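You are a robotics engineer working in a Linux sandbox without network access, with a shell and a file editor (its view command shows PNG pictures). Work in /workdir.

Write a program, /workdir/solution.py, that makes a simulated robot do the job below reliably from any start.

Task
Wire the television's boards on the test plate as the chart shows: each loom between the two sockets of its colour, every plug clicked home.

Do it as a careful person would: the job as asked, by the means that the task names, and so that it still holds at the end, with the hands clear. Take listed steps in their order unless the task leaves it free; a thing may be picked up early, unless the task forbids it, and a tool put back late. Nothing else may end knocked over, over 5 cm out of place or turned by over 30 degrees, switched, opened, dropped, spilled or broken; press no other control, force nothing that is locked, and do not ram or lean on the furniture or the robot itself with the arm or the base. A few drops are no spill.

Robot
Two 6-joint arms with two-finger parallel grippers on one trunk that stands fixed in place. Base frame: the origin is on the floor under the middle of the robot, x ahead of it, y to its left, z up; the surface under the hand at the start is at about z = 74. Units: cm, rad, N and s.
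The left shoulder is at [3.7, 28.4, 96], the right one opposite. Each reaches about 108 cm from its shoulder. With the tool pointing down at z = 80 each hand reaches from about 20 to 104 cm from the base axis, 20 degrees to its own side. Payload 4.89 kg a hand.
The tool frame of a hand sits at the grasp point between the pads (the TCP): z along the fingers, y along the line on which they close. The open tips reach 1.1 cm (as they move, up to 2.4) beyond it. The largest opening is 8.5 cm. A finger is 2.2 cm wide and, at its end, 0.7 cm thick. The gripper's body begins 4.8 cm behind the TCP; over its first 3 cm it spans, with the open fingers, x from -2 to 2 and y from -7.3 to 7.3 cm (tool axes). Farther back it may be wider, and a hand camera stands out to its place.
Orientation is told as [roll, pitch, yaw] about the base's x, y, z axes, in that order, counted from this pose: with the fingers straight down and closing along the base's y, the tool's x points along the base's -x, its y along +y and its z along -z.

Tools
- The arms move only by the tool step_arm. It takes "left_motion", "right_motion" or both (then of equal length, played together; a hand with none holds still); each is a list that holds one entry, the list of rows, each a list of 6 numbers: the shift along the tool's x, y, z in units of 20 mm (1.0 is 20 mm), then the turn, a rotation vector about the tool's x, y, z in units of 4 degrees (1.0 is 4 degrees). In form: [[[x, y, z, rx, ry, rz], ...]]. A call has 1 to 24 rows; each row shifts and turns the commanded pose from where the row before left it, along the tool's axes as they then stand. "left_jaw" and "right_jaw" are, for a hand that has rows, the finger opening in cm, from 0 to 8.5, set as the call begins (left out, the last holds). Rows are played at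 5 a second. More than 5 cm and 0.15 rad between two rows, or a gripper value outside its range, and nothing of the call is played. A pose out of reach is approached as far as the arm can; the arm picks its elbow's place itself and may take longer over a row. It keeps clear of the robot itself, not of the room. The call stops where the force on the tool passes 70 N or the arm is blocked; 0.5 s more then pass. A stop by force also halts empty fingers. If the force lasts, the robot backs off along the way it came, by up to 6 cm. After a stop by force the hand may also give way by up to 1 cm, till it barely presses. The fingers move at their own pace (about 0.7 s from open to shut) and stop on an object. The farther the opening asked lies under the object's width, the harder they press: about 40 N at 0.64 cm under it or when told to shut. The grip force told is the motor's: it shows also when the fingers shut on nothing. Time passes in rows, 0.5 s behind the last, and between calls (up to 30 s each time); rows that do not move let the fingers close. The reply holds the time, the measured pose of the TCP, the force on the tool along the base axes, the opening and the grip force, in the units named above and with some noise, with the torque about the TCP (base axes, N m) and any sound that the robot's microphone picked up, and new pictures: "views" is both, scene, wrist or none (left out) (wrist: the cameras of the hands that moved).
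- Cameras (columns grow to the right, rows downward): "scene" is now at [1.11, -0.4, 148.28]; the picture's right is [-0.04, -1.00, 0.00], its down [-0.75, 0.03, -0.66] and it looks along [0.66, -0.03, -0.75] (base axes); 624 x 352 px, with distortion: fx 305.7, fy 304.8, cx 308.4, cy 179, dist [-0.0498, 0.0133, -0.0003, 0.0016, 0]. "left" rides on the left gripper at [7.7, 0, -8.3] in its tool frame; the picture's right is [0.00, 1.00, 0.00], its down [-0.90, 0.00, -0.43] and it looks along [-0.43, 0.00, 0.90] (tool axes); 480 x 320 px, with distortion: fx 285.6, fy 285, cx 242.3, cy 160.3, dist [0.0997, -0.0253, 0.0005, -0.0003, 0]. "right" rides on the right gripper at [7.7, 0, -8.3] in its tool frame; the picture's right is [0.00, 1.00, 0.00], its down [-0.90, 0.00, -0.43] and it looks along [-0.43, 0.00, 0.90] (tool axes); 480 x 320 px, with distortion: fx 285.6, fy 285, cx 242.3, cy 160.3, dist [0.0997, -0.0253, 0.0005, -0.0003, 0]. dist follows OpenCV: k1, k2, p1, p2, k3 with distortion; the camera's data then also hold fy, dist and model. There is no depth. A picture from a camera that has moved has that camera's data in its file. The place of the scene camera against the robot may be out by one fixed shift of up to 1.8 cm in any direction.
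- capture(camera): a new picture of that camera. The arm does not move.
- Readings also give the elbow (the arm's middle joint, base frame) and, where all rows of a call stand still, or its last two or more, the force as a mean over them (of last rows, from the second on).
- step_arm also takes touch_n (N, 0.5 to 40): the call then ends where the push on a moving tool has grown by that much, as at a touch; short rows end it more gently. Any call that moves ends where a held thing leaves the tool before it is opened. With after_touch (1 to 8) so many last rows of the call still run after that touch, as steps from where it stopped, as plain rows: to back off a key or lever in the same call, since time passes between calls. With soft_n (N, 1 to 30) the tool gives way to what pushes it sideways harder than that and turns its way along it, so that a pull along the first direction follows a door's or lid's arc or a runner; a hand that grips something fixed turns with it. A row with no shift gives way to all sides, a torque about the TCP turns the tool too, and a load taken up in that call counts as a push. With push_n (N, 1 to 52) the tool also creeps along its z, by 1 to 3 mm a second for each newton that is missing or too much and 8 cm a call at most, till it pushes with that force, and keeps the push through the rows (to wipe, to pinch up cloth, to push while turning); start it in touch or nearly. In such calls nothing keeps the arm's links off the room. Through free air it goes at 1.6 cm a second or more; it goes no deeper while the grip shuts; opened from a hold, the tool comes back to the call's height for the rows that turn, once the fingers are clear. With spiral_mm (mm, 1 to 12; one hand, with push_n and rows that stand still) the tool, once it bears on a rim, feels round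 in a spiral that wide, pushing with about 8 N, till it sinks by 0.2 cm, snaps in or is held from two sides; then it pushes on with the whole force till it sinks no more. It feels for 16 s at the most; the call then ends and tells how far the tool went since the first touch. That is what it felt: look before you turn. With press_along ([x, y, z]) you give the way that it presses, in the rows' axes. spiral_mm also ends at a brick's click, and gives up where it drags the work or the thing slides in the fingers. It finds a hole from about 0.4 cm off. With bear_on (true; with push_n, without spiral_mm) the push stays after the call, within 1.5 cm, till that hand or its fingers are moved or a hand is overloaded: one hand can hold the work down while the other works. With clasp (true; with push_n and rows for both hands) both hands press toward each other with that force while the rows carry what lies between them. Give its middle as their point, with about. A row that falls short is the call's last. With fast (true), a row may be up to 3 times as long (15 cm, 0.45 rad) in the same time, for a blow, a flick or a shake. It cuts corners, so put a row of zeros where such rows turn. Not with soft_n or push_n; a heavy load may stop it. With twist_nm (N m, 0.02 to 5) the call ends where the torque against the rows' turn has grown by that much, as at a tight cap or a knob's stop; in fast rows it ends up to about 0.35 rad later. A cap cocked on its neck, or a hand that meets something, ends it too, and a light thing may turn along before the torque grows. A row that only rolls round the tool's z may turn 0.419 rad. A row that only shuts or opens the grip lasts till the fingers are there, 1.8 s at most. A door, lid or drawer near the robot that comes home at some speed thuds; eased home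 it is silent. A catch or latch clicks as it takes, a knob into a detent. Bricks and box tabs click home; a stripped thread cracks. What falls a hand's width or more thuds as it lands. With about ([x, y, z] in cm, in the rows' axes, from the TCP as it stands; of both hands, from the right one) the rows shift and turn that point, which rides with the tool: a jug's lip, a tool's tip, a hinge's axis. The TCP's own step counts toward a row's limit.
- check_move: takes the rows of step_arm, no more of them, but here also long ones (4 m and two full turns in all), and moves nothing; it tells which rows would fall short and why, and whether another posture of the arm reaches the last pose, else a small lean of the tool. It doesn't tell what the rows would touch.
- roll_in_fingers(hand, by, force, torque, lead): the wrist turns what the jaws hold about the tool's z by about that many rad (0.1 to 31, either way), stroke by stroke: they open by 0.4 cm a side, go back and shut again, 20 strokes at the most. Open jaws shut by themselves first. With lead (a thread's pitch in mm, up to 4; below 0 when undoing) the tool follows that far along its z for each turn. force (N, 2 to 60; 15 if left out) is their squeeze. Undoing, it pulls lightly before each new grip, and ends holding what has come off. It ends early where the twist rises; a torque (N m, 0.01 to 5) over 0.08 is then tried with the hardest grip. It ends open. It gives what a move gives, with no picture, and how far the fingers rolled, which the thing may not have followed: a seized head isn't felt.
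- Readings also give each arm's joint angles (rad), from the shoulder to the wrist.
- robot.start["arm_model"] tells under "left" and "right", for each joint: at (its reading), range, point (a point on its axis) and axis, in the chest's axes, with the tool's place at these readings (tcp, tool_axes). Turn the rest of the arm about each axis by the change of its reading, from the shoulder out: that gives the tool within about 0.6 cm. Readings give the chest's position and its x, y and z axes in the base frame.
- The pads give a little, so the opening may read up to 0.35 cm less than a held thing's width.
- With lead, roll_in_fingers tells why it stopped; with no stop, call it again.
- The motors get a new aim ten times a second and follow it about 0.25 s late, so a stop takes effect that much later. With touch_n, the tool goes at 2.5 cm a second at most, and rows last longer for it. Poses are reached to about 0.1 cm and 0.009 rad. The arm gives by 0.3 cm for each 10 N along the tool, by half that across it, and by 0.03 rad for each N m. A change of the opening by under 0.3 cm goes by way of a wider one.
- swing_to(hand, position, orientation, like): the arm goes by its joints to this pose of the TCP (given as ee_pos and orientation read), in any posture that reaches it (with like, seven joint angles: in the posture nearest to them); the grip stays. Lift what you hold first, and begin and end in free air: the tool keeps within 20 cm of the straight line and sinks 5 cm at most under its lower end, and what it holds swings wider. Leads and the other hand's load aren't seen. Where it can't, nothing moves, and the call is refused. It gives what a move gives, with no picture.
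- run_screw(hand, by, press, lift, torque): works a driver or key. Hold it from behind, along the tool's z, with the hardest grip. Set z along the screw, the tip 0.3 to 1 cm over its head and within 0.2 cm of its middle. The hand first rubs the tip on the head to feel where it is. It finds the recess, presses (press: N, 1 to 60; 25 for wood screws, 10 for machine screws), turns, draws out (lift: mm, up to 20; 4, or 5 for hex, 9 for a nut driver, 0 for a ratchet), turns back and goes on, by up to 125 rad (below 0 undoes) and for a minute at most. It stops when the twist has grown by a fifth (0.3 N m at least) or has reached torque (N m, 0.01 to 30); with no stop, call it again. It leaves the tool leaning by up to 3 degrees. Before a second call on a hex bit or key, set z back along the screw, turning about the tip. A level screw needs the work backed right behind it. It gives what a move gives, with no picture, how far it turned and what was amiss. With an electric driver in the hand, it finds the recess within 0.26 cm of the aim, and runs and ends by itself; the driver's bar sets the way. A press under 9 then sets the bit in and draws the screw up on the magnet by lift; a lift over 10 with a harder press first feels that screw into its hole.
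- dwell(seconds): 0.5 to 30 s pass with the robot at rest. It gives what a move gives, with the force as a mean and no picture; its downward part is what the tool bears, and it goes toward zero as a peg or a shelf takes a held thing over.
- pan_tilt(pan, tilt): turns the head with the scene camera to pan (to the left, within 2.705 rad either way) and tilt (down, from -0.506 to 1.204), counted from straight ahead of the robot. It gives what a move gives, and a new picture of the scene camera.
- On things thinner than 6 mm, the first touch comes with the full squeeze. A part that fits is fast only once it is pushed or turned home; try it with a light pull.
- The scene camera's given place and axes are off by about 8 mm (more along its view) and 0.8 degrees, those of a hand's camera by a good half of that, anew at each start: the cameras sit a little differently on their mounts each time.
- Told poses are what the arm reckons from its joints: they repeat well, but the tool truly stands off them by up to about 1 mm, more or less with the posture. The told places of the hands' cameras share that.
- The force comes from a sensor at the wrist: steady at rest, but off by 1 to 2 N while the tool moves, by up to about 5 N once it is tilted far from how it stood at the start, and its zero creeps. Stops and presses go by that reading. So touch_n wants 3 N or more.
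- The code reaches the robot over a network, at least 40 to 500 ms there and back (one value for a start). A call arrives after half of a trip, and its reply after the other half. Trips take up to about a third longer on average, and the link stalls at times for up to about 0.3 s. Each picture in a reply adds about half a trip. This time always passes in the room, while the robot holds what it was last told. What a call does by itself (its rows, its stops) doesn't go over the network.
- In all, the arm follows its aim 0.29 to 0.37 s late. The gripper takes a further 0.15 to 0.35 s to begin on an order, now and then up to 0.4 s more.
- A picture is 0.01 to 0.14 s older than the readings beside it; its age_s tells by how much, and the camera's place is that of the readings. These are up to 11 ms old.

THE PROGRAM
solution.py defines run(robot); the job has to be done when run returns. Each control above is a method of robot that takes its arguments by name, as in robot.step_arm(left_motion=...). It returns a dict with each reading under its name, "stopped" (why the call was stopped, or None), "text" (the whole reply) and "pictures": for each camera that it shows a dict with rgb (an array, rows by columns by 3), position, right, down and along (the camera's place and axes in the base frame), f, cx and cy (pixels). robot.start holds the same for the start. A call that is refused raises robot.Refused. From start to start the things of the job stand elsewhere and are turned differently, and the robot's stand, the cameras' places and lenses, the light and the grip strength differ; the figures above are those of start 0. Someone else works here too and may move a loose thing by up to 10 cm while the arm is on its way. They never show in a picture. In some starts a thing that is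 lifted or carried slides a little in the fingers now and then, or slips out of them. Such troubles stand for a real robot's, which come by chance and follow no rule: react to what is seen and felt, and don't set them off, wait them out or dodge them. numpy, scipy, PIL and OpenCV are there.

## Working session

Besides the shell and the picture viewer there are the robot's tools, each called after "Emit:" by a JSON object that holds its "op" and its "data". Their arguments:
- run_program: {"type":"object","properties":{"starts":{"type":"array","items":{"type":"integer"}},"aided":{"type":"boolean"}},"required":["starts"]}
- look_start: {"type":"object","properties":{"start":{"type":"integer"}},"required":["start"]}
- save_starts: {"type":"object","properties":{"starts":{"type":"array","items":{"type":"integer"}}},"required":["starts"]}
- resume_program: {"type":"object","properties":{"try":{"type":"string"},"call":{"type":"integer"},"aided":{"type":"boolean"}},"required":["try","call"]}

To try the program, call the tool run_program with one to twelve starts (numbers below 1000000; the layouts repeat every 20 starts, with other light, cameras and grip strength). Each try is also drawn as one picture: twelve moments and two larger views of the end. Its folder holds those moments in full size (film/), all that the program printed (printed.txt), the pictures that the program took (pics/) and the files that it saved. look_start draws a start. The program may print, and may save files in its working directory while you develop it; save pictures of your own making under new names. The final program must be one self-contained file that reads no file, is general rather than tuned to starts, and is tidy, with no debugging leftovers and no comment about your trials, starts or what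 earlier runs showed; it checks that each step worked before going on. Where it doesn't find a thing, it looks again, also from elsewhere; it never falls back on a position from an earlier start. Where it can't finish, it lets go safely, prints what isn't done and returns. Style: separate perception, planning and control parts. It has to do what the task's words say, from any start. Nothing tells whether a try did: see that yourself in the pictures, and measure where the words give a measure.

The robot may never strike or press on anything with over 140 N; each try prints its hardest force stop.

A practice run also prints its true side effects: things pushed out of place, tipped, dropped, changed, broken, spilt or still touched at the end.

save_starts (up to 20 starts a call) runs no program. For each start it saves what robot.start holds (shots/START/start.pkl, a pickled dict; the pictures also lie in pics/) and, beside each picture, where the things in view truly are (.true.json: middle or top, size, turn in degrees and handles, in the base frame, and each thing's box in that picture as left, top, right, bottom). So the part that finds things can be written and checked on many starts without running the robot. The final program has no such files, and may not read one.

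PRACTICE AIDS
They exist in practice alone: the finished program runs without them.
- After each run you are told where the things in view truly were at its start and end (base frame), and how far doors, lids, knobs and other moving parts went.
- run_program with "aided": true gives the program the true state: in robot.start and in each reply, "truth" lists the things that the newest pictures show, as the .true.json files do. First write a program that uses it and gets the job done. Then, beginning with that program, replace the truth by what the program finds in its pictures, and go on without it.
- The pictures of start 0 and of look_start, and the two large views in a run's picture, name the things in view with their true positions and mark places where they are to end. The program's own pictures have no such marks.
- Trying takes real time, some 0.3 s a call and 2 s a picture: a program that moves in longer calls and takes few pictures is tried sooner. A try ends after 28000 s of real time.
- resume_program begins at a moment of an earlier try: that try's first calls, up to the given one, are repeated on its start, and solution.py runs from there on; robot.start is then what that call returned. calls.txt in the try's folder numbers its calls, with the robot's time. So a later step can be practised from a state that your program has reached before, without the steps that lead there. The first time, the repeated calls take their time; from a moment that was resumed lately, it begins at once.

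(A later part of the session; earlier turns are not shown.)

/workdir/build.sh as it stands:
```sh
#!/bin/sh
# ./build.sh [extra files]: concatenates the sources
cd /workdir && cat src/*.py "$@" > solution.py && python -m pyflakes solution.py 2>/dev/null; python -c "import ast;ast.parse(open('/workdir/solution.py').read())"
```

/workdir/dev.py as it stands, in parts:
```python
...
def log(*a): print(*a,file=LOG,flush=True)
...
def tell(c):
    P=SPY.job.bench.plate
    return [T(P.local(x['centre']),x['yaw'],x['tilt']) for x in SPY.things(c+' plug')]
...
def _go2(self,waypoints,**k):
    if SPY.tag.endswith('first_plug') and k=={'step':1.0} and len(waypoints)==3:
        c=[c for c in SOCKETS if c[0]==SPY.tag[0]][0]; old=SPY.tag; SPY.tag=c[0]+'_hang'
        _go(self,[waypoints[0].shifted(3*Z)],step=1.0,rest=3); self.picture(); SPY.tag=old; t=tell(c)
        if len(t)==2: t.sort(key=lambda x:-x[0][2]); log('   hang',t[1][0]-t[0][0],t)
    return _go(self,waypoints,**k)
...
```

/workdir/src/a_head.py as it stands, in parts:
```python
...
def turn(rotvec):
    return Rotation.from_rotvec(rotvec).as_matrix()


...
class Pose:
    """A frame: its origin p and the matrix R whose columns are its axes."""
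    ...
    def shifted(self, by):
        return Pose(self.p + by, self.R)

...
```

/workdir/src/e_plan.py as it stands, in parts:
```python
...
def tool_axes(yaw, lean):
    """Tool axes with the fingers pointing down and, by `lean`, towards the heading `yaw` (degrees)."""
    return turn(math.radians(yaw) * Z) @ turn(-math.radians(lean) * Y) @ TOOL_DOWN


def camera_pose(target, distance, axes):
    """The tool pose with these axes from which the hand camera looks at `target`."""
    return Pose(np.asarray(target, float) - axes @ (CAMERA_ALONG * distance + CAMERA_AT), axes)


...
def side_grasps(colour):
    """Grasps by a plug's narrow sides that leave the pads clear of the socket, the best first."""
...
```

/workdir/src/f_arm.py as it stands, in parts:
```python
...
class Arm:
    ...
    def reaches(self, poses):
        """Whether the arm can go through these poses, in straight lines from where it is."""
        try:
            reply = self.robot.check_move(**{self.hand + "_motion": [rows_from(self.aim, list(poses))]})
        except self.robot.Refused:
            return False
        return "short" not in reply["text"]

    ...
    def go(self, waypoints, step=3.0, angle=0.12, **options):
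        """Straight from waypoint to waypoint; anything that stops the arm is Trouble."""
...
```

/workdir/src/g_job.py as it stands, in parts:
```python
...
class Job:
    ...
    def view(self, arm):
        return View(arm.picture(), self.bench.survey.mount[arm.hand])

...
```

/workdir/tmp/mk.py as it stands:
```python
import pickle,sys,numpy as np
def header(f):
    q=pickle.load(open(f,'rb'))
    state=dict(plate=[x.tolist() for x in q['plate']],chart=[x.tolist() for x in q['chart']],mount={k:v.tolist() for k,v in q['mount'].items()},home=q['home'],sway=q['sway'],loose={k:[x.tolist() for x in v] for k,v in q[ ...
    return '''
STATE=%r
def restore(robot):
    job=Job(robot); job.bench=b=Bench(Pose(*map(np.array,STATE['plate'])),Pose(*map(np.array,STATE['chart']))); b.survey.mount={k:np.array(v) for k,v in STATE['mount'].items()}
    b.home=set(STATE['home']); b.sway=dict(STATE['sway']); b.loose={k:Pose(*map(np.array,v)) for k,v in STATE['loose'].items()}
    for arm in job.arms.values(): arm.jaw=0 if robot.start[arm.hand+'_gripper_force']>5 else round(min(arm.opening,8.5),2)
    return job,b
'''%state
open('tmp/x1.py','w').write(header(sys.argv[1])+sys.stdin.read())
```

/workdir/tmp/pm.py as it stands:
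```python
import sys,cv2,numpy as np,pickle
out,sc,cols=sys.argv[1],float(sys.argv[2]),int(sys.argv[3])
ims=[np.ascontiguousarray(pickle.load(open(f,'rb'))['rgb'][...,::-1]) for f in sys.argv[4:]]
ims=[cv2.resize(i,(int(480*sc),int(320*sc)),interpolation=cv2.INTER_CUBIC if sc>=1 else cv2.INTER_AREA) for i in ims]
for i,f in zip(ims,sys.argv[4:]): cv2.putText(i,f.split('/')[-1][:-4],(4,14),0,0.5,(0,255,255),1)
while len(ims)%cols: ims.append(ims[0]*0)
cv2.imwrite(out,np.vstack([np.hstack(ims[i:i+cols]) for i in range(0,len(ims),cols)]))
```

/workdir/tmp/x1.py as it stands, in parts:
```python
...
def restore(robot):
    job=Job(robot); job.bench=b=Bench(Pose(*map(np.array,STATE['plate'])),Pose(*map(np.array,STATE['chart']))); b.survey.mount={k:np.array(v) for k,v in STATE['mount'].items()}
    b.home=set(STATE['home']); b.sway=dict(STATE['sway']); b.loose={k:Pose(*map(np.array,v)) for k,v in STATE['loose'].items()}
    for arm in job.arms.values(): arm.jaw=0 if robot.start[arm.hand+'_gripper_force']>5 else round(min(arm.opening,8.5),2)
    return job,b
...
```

```bash
cd /workdir; echo == 3;  awk '/first_plug green/,/first_plug yellow/' runs/024_start3/log.txt | cut -c1-190 | grep -v -e refine; echo == 1;  awk '/first_plug orange/,/plug_in right orange/' runs/024_start1/log.txt | cut -c1-190 | grep -v -e refine
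```

```text
== 3
[75] first_plug green
[80] search right green [[59.59 -26.12 73.96] [83.59 -26.05 73.96] [59.52 -1.12 73.96] [83.52 -1.05 73.96]] 2
   search -> [P([-17.13 -11.11 0.31] a[-0.13 0.99 -0.03] n[-0.08 0.02 1.00]) P([-21.74 -11.76 0.34] a[-0.12 0.99 0] n[0.03 0 -1.00])]
   truth [[-21.84 -11.66 0.54] y-63 t90, [-17.24 -10.97 0.54] y-95 t90]
   plan_first P([-17.13 -11.11 0.31] a[-0.13 0.99 -0.03] n[-0.08 0.02 1.00]) twin [0.39 -4.64 -0.07] (0.3, -8.0) swing 2 top 23
   plan_first P([-17.22 -10.90 0.30] a[-0.13 0.99 -0.03] n[-0.08 0.02 1.00]) twin [0.40 -4.66 -0.09] (0.3, -8.0) swing 2 top 23
[124] close_on right P([-17.22 -10.90 0.30] a[-0.13 0.99 -0.03] n[-0.08 0.02 1.00]) G(slant55 at[0.60 0 0.18] play0.65 c0.19)
   opening 1.52 off [0.12 0.03 0.13]
[131] plug_in right green 0 G(slant55 at[0.60 0 0.18] play0.65 c0.19)
   press (4,) True went [-0.15 0.13 -1.07] force [0.70 1.20 1.00] opening 1.52
   truth [[5.94 -17.74 2.74] y-177 t0, [5.47 -8.94 3.24] y178 t1]
[137] second_plug green
[137] look_closely right green [79.36 -13.06 76.76]
   look_closely -> [P([6.04 -17.86 2.76] a[0 -0.01 -1.00] n[-0.97 -0.23 0.01]) [. .]]
   truth [[5.94 -17.74 2.74] y-177 t0, [5.47 -8.94 3.24] y178 t0]
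[147] close_on right P([6.07 -17.85 2.75] a[0.02 -0.01 -1.00] n[-1.00 -0.09 -0.02]) G(slant70 at[0.25 0 -0.61] play0.65 c0.31)
   opening 1.52 off [0.06 0.02 -0.09]
[151] plug_in right green 1 G(slant70 at[0.25 0 -0.61] play0.65 c0.31)
   press (4,) True went [-0.21 0.01 -1.01] force [0.50 -0.10 1.50] opening 1.52
   truth [[-7.54 -10.40 3.24] y-180 t0, [5.47 -8.94 3.24] y178 t0]
[157] first_plug orange
      [160] check: right hand would fall short: row 1, 2, 3, 4 (row 1: joint 3 at its end (1 is at the shoulder); short by 6.1 cm and 0.14 rad; another posture of the arm reaches 
      [161] check: right hand would fall short: row 1, 2, 3, 4 (row 1: joint 3 at its end (1 is at the shoulder); short by 6.1 cm and 0.14 rad; another posture of the arm reaches 
      [162] check: right hand would fall short: row 1, 2, 3, 4 (row 1: joint 3 at its end (1 is at the shoulder); short by 6.1 cm and 0.14 rad; another posture of the arm reaches 
      [163] check: right hand would fall short: row 1, 2, 3, 4 (row 1: joint 3 at its end (1 is at the shoulder); short by 6.1 cm and 0.14 rad; another posture of the arm reaches 
      [164] check: right hand would fall short: row 1, 2, 3, 4 (row 1: joint 3 at its end (1 is at the shoulder); short by 6.1 cm and 0.14 rad; another posture of the arm reaches 
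   plan_first P([17.38 -25.13 0.50] a[-0.42 0.91 0] n[0 0 1.00]) twin [0 -4.61 -0.08] (0, -8.8) None
[164] lay_ready right orange [P([17.38 -25.13 0.50] a[-0.42 0.91 0] n[0 0 1.00]) P([13.24 -27.15 0.50] a[-0.41 0.91 0] n[0 0 1.00])] [0 -8.80]
      [165] check: right hand would fall short: row 1, 2, 3, 4, 5 (row 1: joint 3 at its end (1 is at the shoulder); short by 7.5 cm and 0.14 rad; another posture of the arm reach
      [166] check: right hand would fall short: row 1, 2, 3, 4, 5 (row 1: joint 3 at its end (1 is at the shoulder); short by 14.2 cm and 0.367 rad; another posture of the arm rea
      [167] check: right hand would fall short: row 1, 2, 3, 4, 5 (row 1: joint 3 at its end (1 is at the shoulder); short by 9.4 cm and 0.192 rad; another posture of the arm reac
      [168] check: right hand would fall short: row 1, 2, 3, 4, 5 (row 1: joint 3 at its end (1 is at the shoulder); short by 12.2 cm and 0.227 rad; another posture of the arm rea
[169] shift_plug right orange P([13.24 -27.15 0.50] a[-0.41 0.91 0] n[0 0 1.00]) P([12.20 -25.00 0.50] a[0 1.00 0] n[0 0 1.00]) .
[171] close_on right P([13.24 -27.15 0.50] a[-0.41 0.91 0] n[0 0 1.00]) G(slant0 at[-0.40 0 -2.75] play0.55 c0.00)
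   opening 0.33 off [0.02 -0.07 -0.02]
   shift_plug -> True
[178] shift_plug right orange P([17.38 -25.13 0.50] a[-0.42 0.91 0] n[0 0 1.00]) P([17.50 -25.00 0.50] a[0 1.00 0] n[0 0 1.00]) .
[180] close_on right P([17.38 -25.13 0.50] a[-0.42 0.91 0] n[0 0 1.00]) G(slant0 at[-0.40 0 -2.75] play0.55 c0.00)
      [182] ["stopped in row 5 (right hand): the force on the tool changed by as much as was asked; the commanded pose now lies on the row's line, as far along as the tool got"]
   opening 0.00 off [0.03 0.03 0.43]
      [185] ["stopped in row 4 (right hand): the force on the tool changed by as much as was asked; the commanded pose now lies on the row's line, as far along as the tool got"]
   shift_plug -> True
[187] first_plug orange
   plan_first P([19.49 -24.35 0.50] a[0.18 0.98 0] n[0 0 1.00]) twin [0 -7.00 -1.82] (0, -8.8) swing 45 top 23
   plan_first P([19.40 -24.42 0.50] a[0.18 0.98 0] n[0 0 1.00]) twin [0 -6.99 -1.79] (0, -8.8) swing 45 top 23
[195] close_on right P([19.40 -24.42 0.50] a[0.18 0.98 0] n[0 0 1.00]) G(slant55 at[0.40 0 0.04] play0.65 c0.10)
   opening 2.08 off [-0.04 -0.01 0.05]
[202] plug_in right orange 0 G(slant55 at[0.40 0 0.04] play0.65 c0.10)
   press (4,) True went [-0.15 0.08 -0.89] force [0 1.20 -0.20] opening 2.11
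   truth [[4.82 -25.13 1.44] y-178 t3, [4.45 -15.83 3.34] y180 t3]
      [208] ['heard: pop']
[208] second_plug orange
[208] look_closely right orange [78.08 -20.87 75.31]
      [213] ['heard: pop']
   look_closely -> [P([5.10 -25.14 1.35] a[-0.05 -0.07 -1.00] n[-0.98 -0.21 0.06]) [. .]]
   truth [[5.02 -25.03 1.44] y-168 t7, [4.45 -15.93 3.34] y180 t3]
[218] close_on right P([5.11 -25.17 1.39] a[-0.03 -0.01 -1.00] n[-0.97 -0.25 0.03]) G(slant55 at[0.25 0 -0.07] play0.65 c0.06)
   TROUBLE in close_on the fingers shut to 0.0 cm on a width of 2.1 cm
   TROUBLE in second_plug the fingers shut to 0.0 cm on a width of 2.1 cm
[221] recover
[223] second_plug orange
[223] look_closely right orange [78.68 -21.20 75.31]
   look_closely -> [P([5.76 -26.33 1.30] a[-0.31 -0.23 -0.92] n[-0.74 -0.56 0.38]) [. .]]
   truth [[5.62 -26.24 1.34] y-144 t23, [4.45 -15.93 3.34] y180 t2]
[233] close_on right P([5.76 -26.31 1.30] a[-0.30 -0.23 -0.93] n[-0.76 -0.53 0.37]) G(slant55 at[0.25 0 -0.07] play0.65 c0.06)
   opening 2.08 off [-0.02 -0.02 -0.02]
[237] plug_in right orange 1 G(slant55 at[0.25 0 -0.07] play0.65 c0.06)
   press (4,) True went [-0.14 0.13 -0.95] force [-0.20 1.70 0.40] opening 2.11
   truth [[-4.95 -15.71 3.34] y-179 t3, [4.45 -15.93 3.34] y180 t2]
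[243] first_plug yellow
== 1
[112] first_plug orange
      [115] check: right hand would fall short: row 1, 2, 3 (row 1: joint 3 at its end (1 is at the shoulder); short by 4.0 cm and 0.105 rad; another posture of the arm reaches th
   plan_first P([11.82 -22.82 0.50] a[-0.54 0.84 0] n[0 0 1.00]) twin [0 -4.60 -0.07] (0, -8.8) None
[115] lay_ready right orange [P([11.82 -22.82 0.50] a[-0.54 0.84 0] n[0 0 1.00]) P([7.97 -25.35 0.50] a[-0.53 0.85 0] n[0 0 1.00])] [0 -8.80]
[116] shift_plug right orange P([11.82 -22.82 0.50] a[-0.54 0.84 0] n[0 0 1.00]) P([13.00 -23.50 0.50] a[-0.26 0.97 0] n[0 0 1.00]) .
[118] close_on right P([11.82 -22.82 0.50] a[-0.54 0.84 0] n[0 0 1.00]) G(slant0 at[-0.40 0 -2.75] play0.55 c0.00)
   opening 0.31 off [0.12 0.01 -0.03]
   shift_plug -> True
[125] shift_plug right orange P([7.97 -25.35 0.50] a[-0.53 0.85 0] n[0 0 1.00]) P([7.88 -24.87 0.50] a[-0.26 0.97 0] n[0 0 1.00]) .
[127] close_on right P([7.97 -25.35 0.50] a[-0.53 0.85 0] n[0 0 1.00]) G(slant0 at[-0.40 0 -2.75] play0.55 c0.00)
   opening 0.31 off [0.08 0.03 -0.03]
   shift_plug -> True
[134] first_plug orange
   plan_first P([13.04 -23.36 0.50] a[-0.32 0.95 0] n[0 0 1.00]) twin [0 -5.30 0.15] (0, -8.8) swing 0 top 23
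   plan_first P([13.02 -23.44 0.50] a[-0.33 0.95 0] n[0 0 1.00]) twin [0 -5.30 0.22] (0, -8.8) swing 0 top 23
[142] close_on right P([13.02 -23.44 0.50] a[-0.33 0.95 0] n[0 0 1.00]) G(slant55 at[0.40 0 0.04] play0.65 c0.10)
   opening 2.08 off [0.07 0 0.05]
[149] plug_in right orange 0 G(slant55 at[0.40 0 0.04] play0.65 c0.10)
```

```bash
cd /workdir; cat > tmp/odd.sh <<'E'
#!/bin/sh
# unusual lines of the logs
for d in "$@"; do echo "== $d"; grep -n -E 'TROUBLE|heard|search |lay_ready|shift_plug ->|press .* False|height|check:|stopped|Traceback|real time' $d/log.txt | grep -v 'force on the tool changed' | sed -e 's/P([^)]*)//g' | cut -c1-${W:-130}; done
E
chmod +x tmp/odd.sh; for s in 1 2 3 4 5 6; do awk '/first_plug yellow/,0' runs/024_start$s/log.txt | grep -E 'TROUBLE|heard|search |lay_ready|shift_plug ->|press .* False|check:|stopped' | cut -c1-120 | sed "s/^/$s /"; done
for c in blue green orange yellow red; do echo $c; for s in 1 2 3 4 5 6; do awk "/plug_in (left|right) $c 0/{f=1} f&&/^   truth/{print; exit}" runs/024_start$s/log.txt; done; done; grep -h -B1 -A3 'force on the tool changed' runs/024_start*/log.txt | grep -E 'close_on|opening .* off' | cut -c1-150
```

```text
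2       [195] ["stopped in row 5 (left hand): the force on the tool changed by as much as was asked; the commanded pose no
3       [244] ['heard: thud']
3       [254] ["stopped in row 5 (left hand): the force on the tool changed by as much as was asked; the commanded pose no
4       [243] ["stopped in row 5 (left hand): the force on the tool changed by as much as was asked; the commanded pose no
5       [195] ["stopped in row 5 (left hand): the force on the tool changed by as much as was asked; the commanded pose no
6 [189] lay_ready left yellow [P([8.37 24.51 0.50] a[-0.32 -0.95 0] n[0 0 1.00]) P([4.02 26.03 0.50] a[-0.31 -0.95 0] n[0 
6    shift_plug -> True
6       [203] ["stopped in row 5 (left hand): the force on the tool changed by as much as was asked; the commanded pose no
6    shift_plug -> True
6       [259] ["stopped in row 5 (left hand): the force on the tool changed by as much as was asked; the commanded pose no
blue
   truth [[5.06 -0.48 3.25] y179 t3, [5.49 8.31 2.05] y177 t6]
   truth [[4.86 -0.52 3.31] y179 t4, [5.26 8.28 2.01] y178 t1]
   truth [[4.99 -0.43 3.24] y179 t1, [5.52 8.36 2.04] y178 t11]
   truth [[4.95 -0.58 3.25] y179 t1, [5.57 8.21 1.95] y176 t0]
   truth [[4.94 -0.49 3.19] y179 t1, [5.53 8.21 1.89] y177 t0]
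   truth [[5.01 -0.59 3.31] y179 t0, [5.43 8.41 2.11] y178 t10]
green
   truth [[5.70 -17.79 2.85] y-179 t6, [5.43 -8.99 3.35] y-179 t6]
   truth [[6.16 -17.62 3.11] y-178 t10, [5.46 -9.02 3.21] y179 t2]
   truth [[5.94 -17.74 2.74] y-177 t0, [5.47 -8.94 3.24] y178 t1]
   truth [[6.03 -17.89 3.25] y-178 t4, [5.44 -9.08 3.25] y180 t1]
   truth [[5.86 -17.79 2.79] y-179 t2, [5.45 -8.99 3.19] y-180 t1]
   truth [[5.68 -17.89 2.91] y-180 t3, [5.50 -9.09 3.31] y179 t1]
orange
   truth [[4.87 -24.88 1.35] y180 t0, [4.50 -15.98 3.25] y-179 t0]
   truth [[4.76 -25.22 1.41] y180 t1, [4.46 -16.02 3.21] y180 t1]
   truth [[4.82 -25.13 1.44] y-178 t3, [4.45 -15.83 3.34] y180 t3]
   truth [[4.72 -25.18 1.45] y-179 t3, [4.43 -16.08 3.25] y180 t2]
   truth [[4.57 -25.29 1.39] y180 t4, [4.46 -15.99 3.19] y179 t2]
   truth [[4.67 -25.19 1.51] y179 t1, [4.49 -16.09 3.31] y180 t1]
yellow
   truth [[9.34 23.10 1.45] y-179 t4, [9.41 14.00 3.35] y-180 t4]
   truth [[9.46 23.07 1.41] y-179 t2, [9.36 13.97 3.21] y-180 t1]
   truth [[9.56 23.05 1.44] y-180 t0, [9.43 14.05 3.24] y-180 t0]
   truth [[9.28 23.01 1.45] y-180 t10, [9.27 13.91 3.35] y-180 t6]
   truth [[9.51 23.22 1.39] y-179 t0, [9.32 14.02 3.19] y179 t1]
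   truth [[9.35 22.90 1.51] y-179 t5, [9.34 13.90 3.41] y-180 t4]
red
   truth [[-7.41 8.06 3.25] y-179 t1, [-6.75 -1.34 4.05] y-177 t5]
   truth [[-7.54 7.98 3.31] y-180 t1, [-6.84 -1.42 4.01] y-175 t1]
   truth [[-7.49 8.10 3.24] y-179 t2, [-6.61 -1.30 4.04] y-175 t4]
   truth [[-7.54 7.93 3.25] y-180 t2, [-7.05 -1.37 4.05] y-177 t2]
   truth [[-7.57 8.00 3.19] y-180 t0, [-6.96 -1.30 3.99] y-177 t3]
   truth [[-7.47 7.93 3.31] y-179 t1, [-6.99 -1.27 4.11] y-177 t3]
[69] close_on right P([-6.97 -25.02 0.50] a[-0.22 0.98 0] n[0 0 1.00]) G(slant55 at[0.40 0 0.04] play0.65 c0.10)
   opening 1.52 off [0.10 -0.16 0.04]
[193] close_on left P([-18.00 24.16 0.50] a[0.49 -0.87 0] n[0 0 1.00]) G(slant55 at[0.25 0 -0.27] play0.50 c0.14)
   opening 2.39 off [-0.11 0.12 0.15]
[180] close_on right P([17.38 -25.13 0.50] a[-0.42 0.91 0] n[0 0 1.00]) G(slant0 at[-0.40 0 -2.75] play0.55 c0.00)
   opening 0.00 off [0.03 0.03 0.43]
[252] close_on left P([3.49 29.01 0.50] a[-0.18 -0.98 0] n[0 0 1.00]) G(slant55 at[0.40 0 0.04] play0.65 c0.10)
   opening 1.82 off [0.09 0.37 0]
[241] close_on left P([-13.07 25.52 0.50] a[0.24 -0.97 0] n[0 0 1.00]) G(slant55 at[0.25 0 -0.07] play0.50 c0.09)
   opening 2.41 off [0.11 0.22 0.20]
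[193] close_on left P([-13.07 27.01 0.50] a[-0.15 -0.99 0] n[0 0 1.00]) G(slant55 at[0.25 0 -0.27] play0.50 c0.14)
   opening 2.39 off [0.02 0.21 0.11]
[201] close_on left P([8.37 24.51 0.50] a[-0.32 -0.95 0] n[0 0 1.00]) G(slant0 at[-0.40 0 -2.75] play0.55 c0.00)
   opening 0.31 off [-0.17 -0.20 0]
[257] close_on left P([-17.52 23.05 0.50] a[0.05 -1.00 0] n[0 0 1.00]) G(slant55 at[0.25 0 -0.27] play0.50 c0.14)
   opening 2.42 off [0.04 0.36 0.23]
```

```bash
cd /workdir; ls runs/024_start4 | grep -E 'p0[5-9]' | tr '\n' ' '; python3 tmp/pm.py tmp/m.png 1.05 3 $(ls runs/024_start4/p0[67]*look_closely.pkl | head -6)
```

```text
p050_b_second_plug.pkl p062_b_look_closely.pkl p065_b_look_closely.pkl p069_b_look_closely.pkl p073_b_look_closely.pkl p076_b_look_closely.pkl p080_b_look_closely.pkl p092_b_look_closely.pkl p095_b_look_closely.pkl p098_b_second_plug.pkl 
```

View /workdir/tmp/m.png

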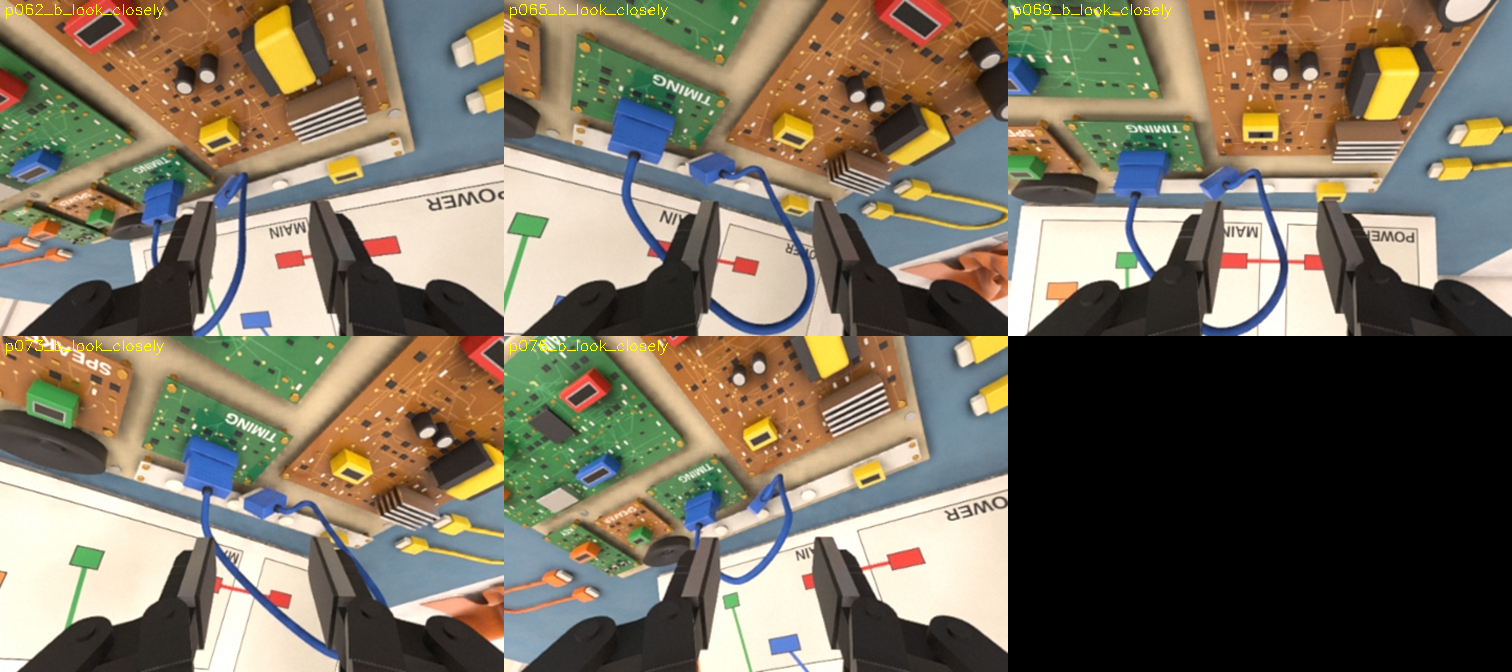

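```bash
cd /workdir; sed -i 's/len(waypoints)==3:/len(waypoints)==2:/; s/_go(self,\[waypoints\[0\].shifted(3\*Z)\],step=1.0,rest=3); self.picture()/self.picture()/' dev.py; python3 tmp/mk.py runs/021_start18/p049_b_plug_in.pkl <<'E'
def _run(robot):
    job,b=restore(robot); arm=job.arms['right']; L=job.arms['left']
    g=[g for g in side_grasps('blue') if abs(g.cost-0.10)<0.006 and g.play==0.65 and abs(g.hold.R[2,2]-0.819)<0.01][0]
    seat=b.seat('blue',0); over=seat.shifted(-8*X-6*Y+30*Z)
    def at(roll,pitch): return Pose(over.p,turn(-np.radians(roll)*X)@turn(np.radians(pitch)*Y)@over.R)
    arm.go([at(0,0)@g.hold],step=1.5)
    L.go([camera_pose(over.p-8*Z,45,tool_axes(-75,80))])
    for roll,pitch in ((0,0),(45,0),(80,0),(100,0),(120,0),(80,0),(45,0),(0,0),(0,-30),(0,0),(0,-55),(0,0)):
        if not arm.reaches([at(roll,pitch)@g.hold]): log('no',roll,pitch); continue
        arm.go([at(roll,pitch)@g.hold],step=1.0,angle=0.08,rest=8); job.view(L); t=tell('blue'); t.sort(key=lambda x:-x[0][2]); log(roll,pitch,t[-1][0]-t[0][0],t)
E
./build.sh dev.py tmp/x1.py
```

```text
(no output)
```

Emit:
{"op": "resume_program", "data": {"try": "021_start18", "call": 46, "aided": true}}

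```text
start 18: the program ran to its end; ended at 162 s after 30 calls; force stops 0; side effects: blue loom a is still touched; picture: runs/026_start18/film.png
truly, at the start (base frame, cm): red loom middle [57.3, 38.0, 74.3]; red plug middle [53.5, 30.3, 74.5], turned 65.0 degrees; red plug middle [57.2, 29.8, 74.5], turned -58.0 degrees; yellow loom middle [67.6, 36.1, 74.3]; yellow plug middle [69.6, 28.2, 74.5], turned -79.0 degrees; yellow plug middle [74.0, 29.7, 74.5], turned 129.0 degrees; blue loom middle [70.5, -32.4, 74.4]; blue plug middle [70.1, -23.9, 74.6], turned 76.0 degrees; blue plug middle [73.0, -24.5, 74.5], turned 76.0 degrees; green loom middle [64.8, -28.6, 74.5]; green plug middle [58.0, -22.9, 74.5], turned 54.0 degrees; green plug middle [62.1, -20.8, 74.5], turned 34.0 degrees; orange loom middle [84.1, -26.7, 74.3]; orange plug middle [78.0, -20.7, 74.5], turned 41.0 degrees; orange plug middle [81.9, -18.4, 74.5], turned -86.0 degrees
truly, at the end (base frame, cm): red loom middle [57.3, 38.0, 74.3]; red plug middle [53.5, 30.3, 74.5], turned 65.0 degrees; red plug middle [57.2, 29.8, 74.5], turned -58.0 degrees; yellow loom middle [67.6, 36.1, 74.3]; yellow plug middle [69.6, 28.2, 74.5], turned -79.0 degrees; yellow plug middle [74.0, 29.7, 74.5], turned 129.0 degrees; blue loom middle [70.2, -1.9, 103.1]; blue plug middle [65.3, -2.6, 107.2], turned 180.0 degrees; blue plug middle [68.5, 0.9, 90.1], turned 72.0 degrees; green loom middle [66.9, -28.3, 74.3]; green plug middle [59.3, -24.1, 74.5], turned -42.0 degrees; green plug middle [62.7, -21.0, 74.5], turned 93.0 degrees; orange loom middle [84.1, -26.7, 74.3]; orange plug middle [78.0, -20.7, 74.5], turned 41.0 degrees; orange plug middle [81.9, -18.4, 74.5],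 turned -86.0 degrees; screen cloth middle [80.9, 57.8, 75.3], its own corners [[69.1, 47.4, 74.1], [90.2, 47.4, 74.1], [91.9, 67.1, 74.4], [70.1, 67.6, 74.2]], 43% lying open
```

```bash
cd /workdir && cat runs/026_start18/log.txt | head -60 && wc -l src/*.py dev.py && ls runs | tail -20
```

```text
0 0 [4.61 3.49 -16.20] [[-3.14 -6.62 33.25] y180 t5, [1.47 -3.14 17.05] y72 t15]
45 0 [3.21 4.69 -17.80] [[-3.14 -6.52 33.25] y-177 t45, [0.08 -1.83 15.45] y92 t14]
      [9] check: right hand would fall short: row 1 (row 1: the arm would meet the robot's body; short by 0.2 cm and 0.122 rad; no clear posture reaches the last pose from here;
no 80 0
      [10] check: right hand would fall short: row 1 (row 1: the arm would meet the robot's body; short by 0.9 cm and 0.471 rad; no clear posture reaches the last pose from here;
no 100 0
      [11] check: right hand would fall short: row 1 (row 1: the arm would meet the robot's body; short by 1.5 cm and 0.82 rad; another posture of the arm reaches the last pose)
no 120 0
      [12] check: right hand would fall short: row 1 (row 1: the arm would meet the robot's body; short by 0.2 cm and 0.122 rad; no clear posture reaches the last pose from here;
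no 80 0
45 0 [3.21 4.69 -17.80] [[-3.14 -6.52 33.25] y-177 t45, [0.08 -1.83 15.45] y92 t14]
0 0 [4.21 3.59 -16.10] [[-3.14 -6.62 33.25] y180 t5, [1.07 -3.03 17.15] y74 t16]
0 -30 [2.71 3.69 -14.40] [[-3.14 -6.62 33.25] y179 t35, [-0.43 -2.93 18.85] y99 t13]
0 0 [3.81 3.49 -16.50] [[-3.14 -6.62 33.25] y180 t5, [0.67 -3.13 16.75] y72 t16]
0 -55 [0.71 4.10 -13.80] [[-3.14 -6.62 33.15] y180 t60, [-2.42 -2.52 19.35] y121 t13]
0 0 [3.21 3.49 -17.10] [[-3.14 -6.52 33.25] y180 t5, [0.07 -3.03 16.15] y72 t17]
real time 98 s
  107 src/a_head.py
  213 src/b_plate.py
  317 src/c_plug.py
  352 src/e_plan.py
   95 src/f_arm.py
  402 src/g_job.py
  103 dev.py
 1589 total
013_start12
014_start12
015_start18
016_start0
017_start0
018_start0
019_start0
020_start0
021_start0
021_start18
022_start18
023_start18
024_start1
024_start2
024_start3
024_start4
024_start5
024_start6
025_start2
026_start18
```

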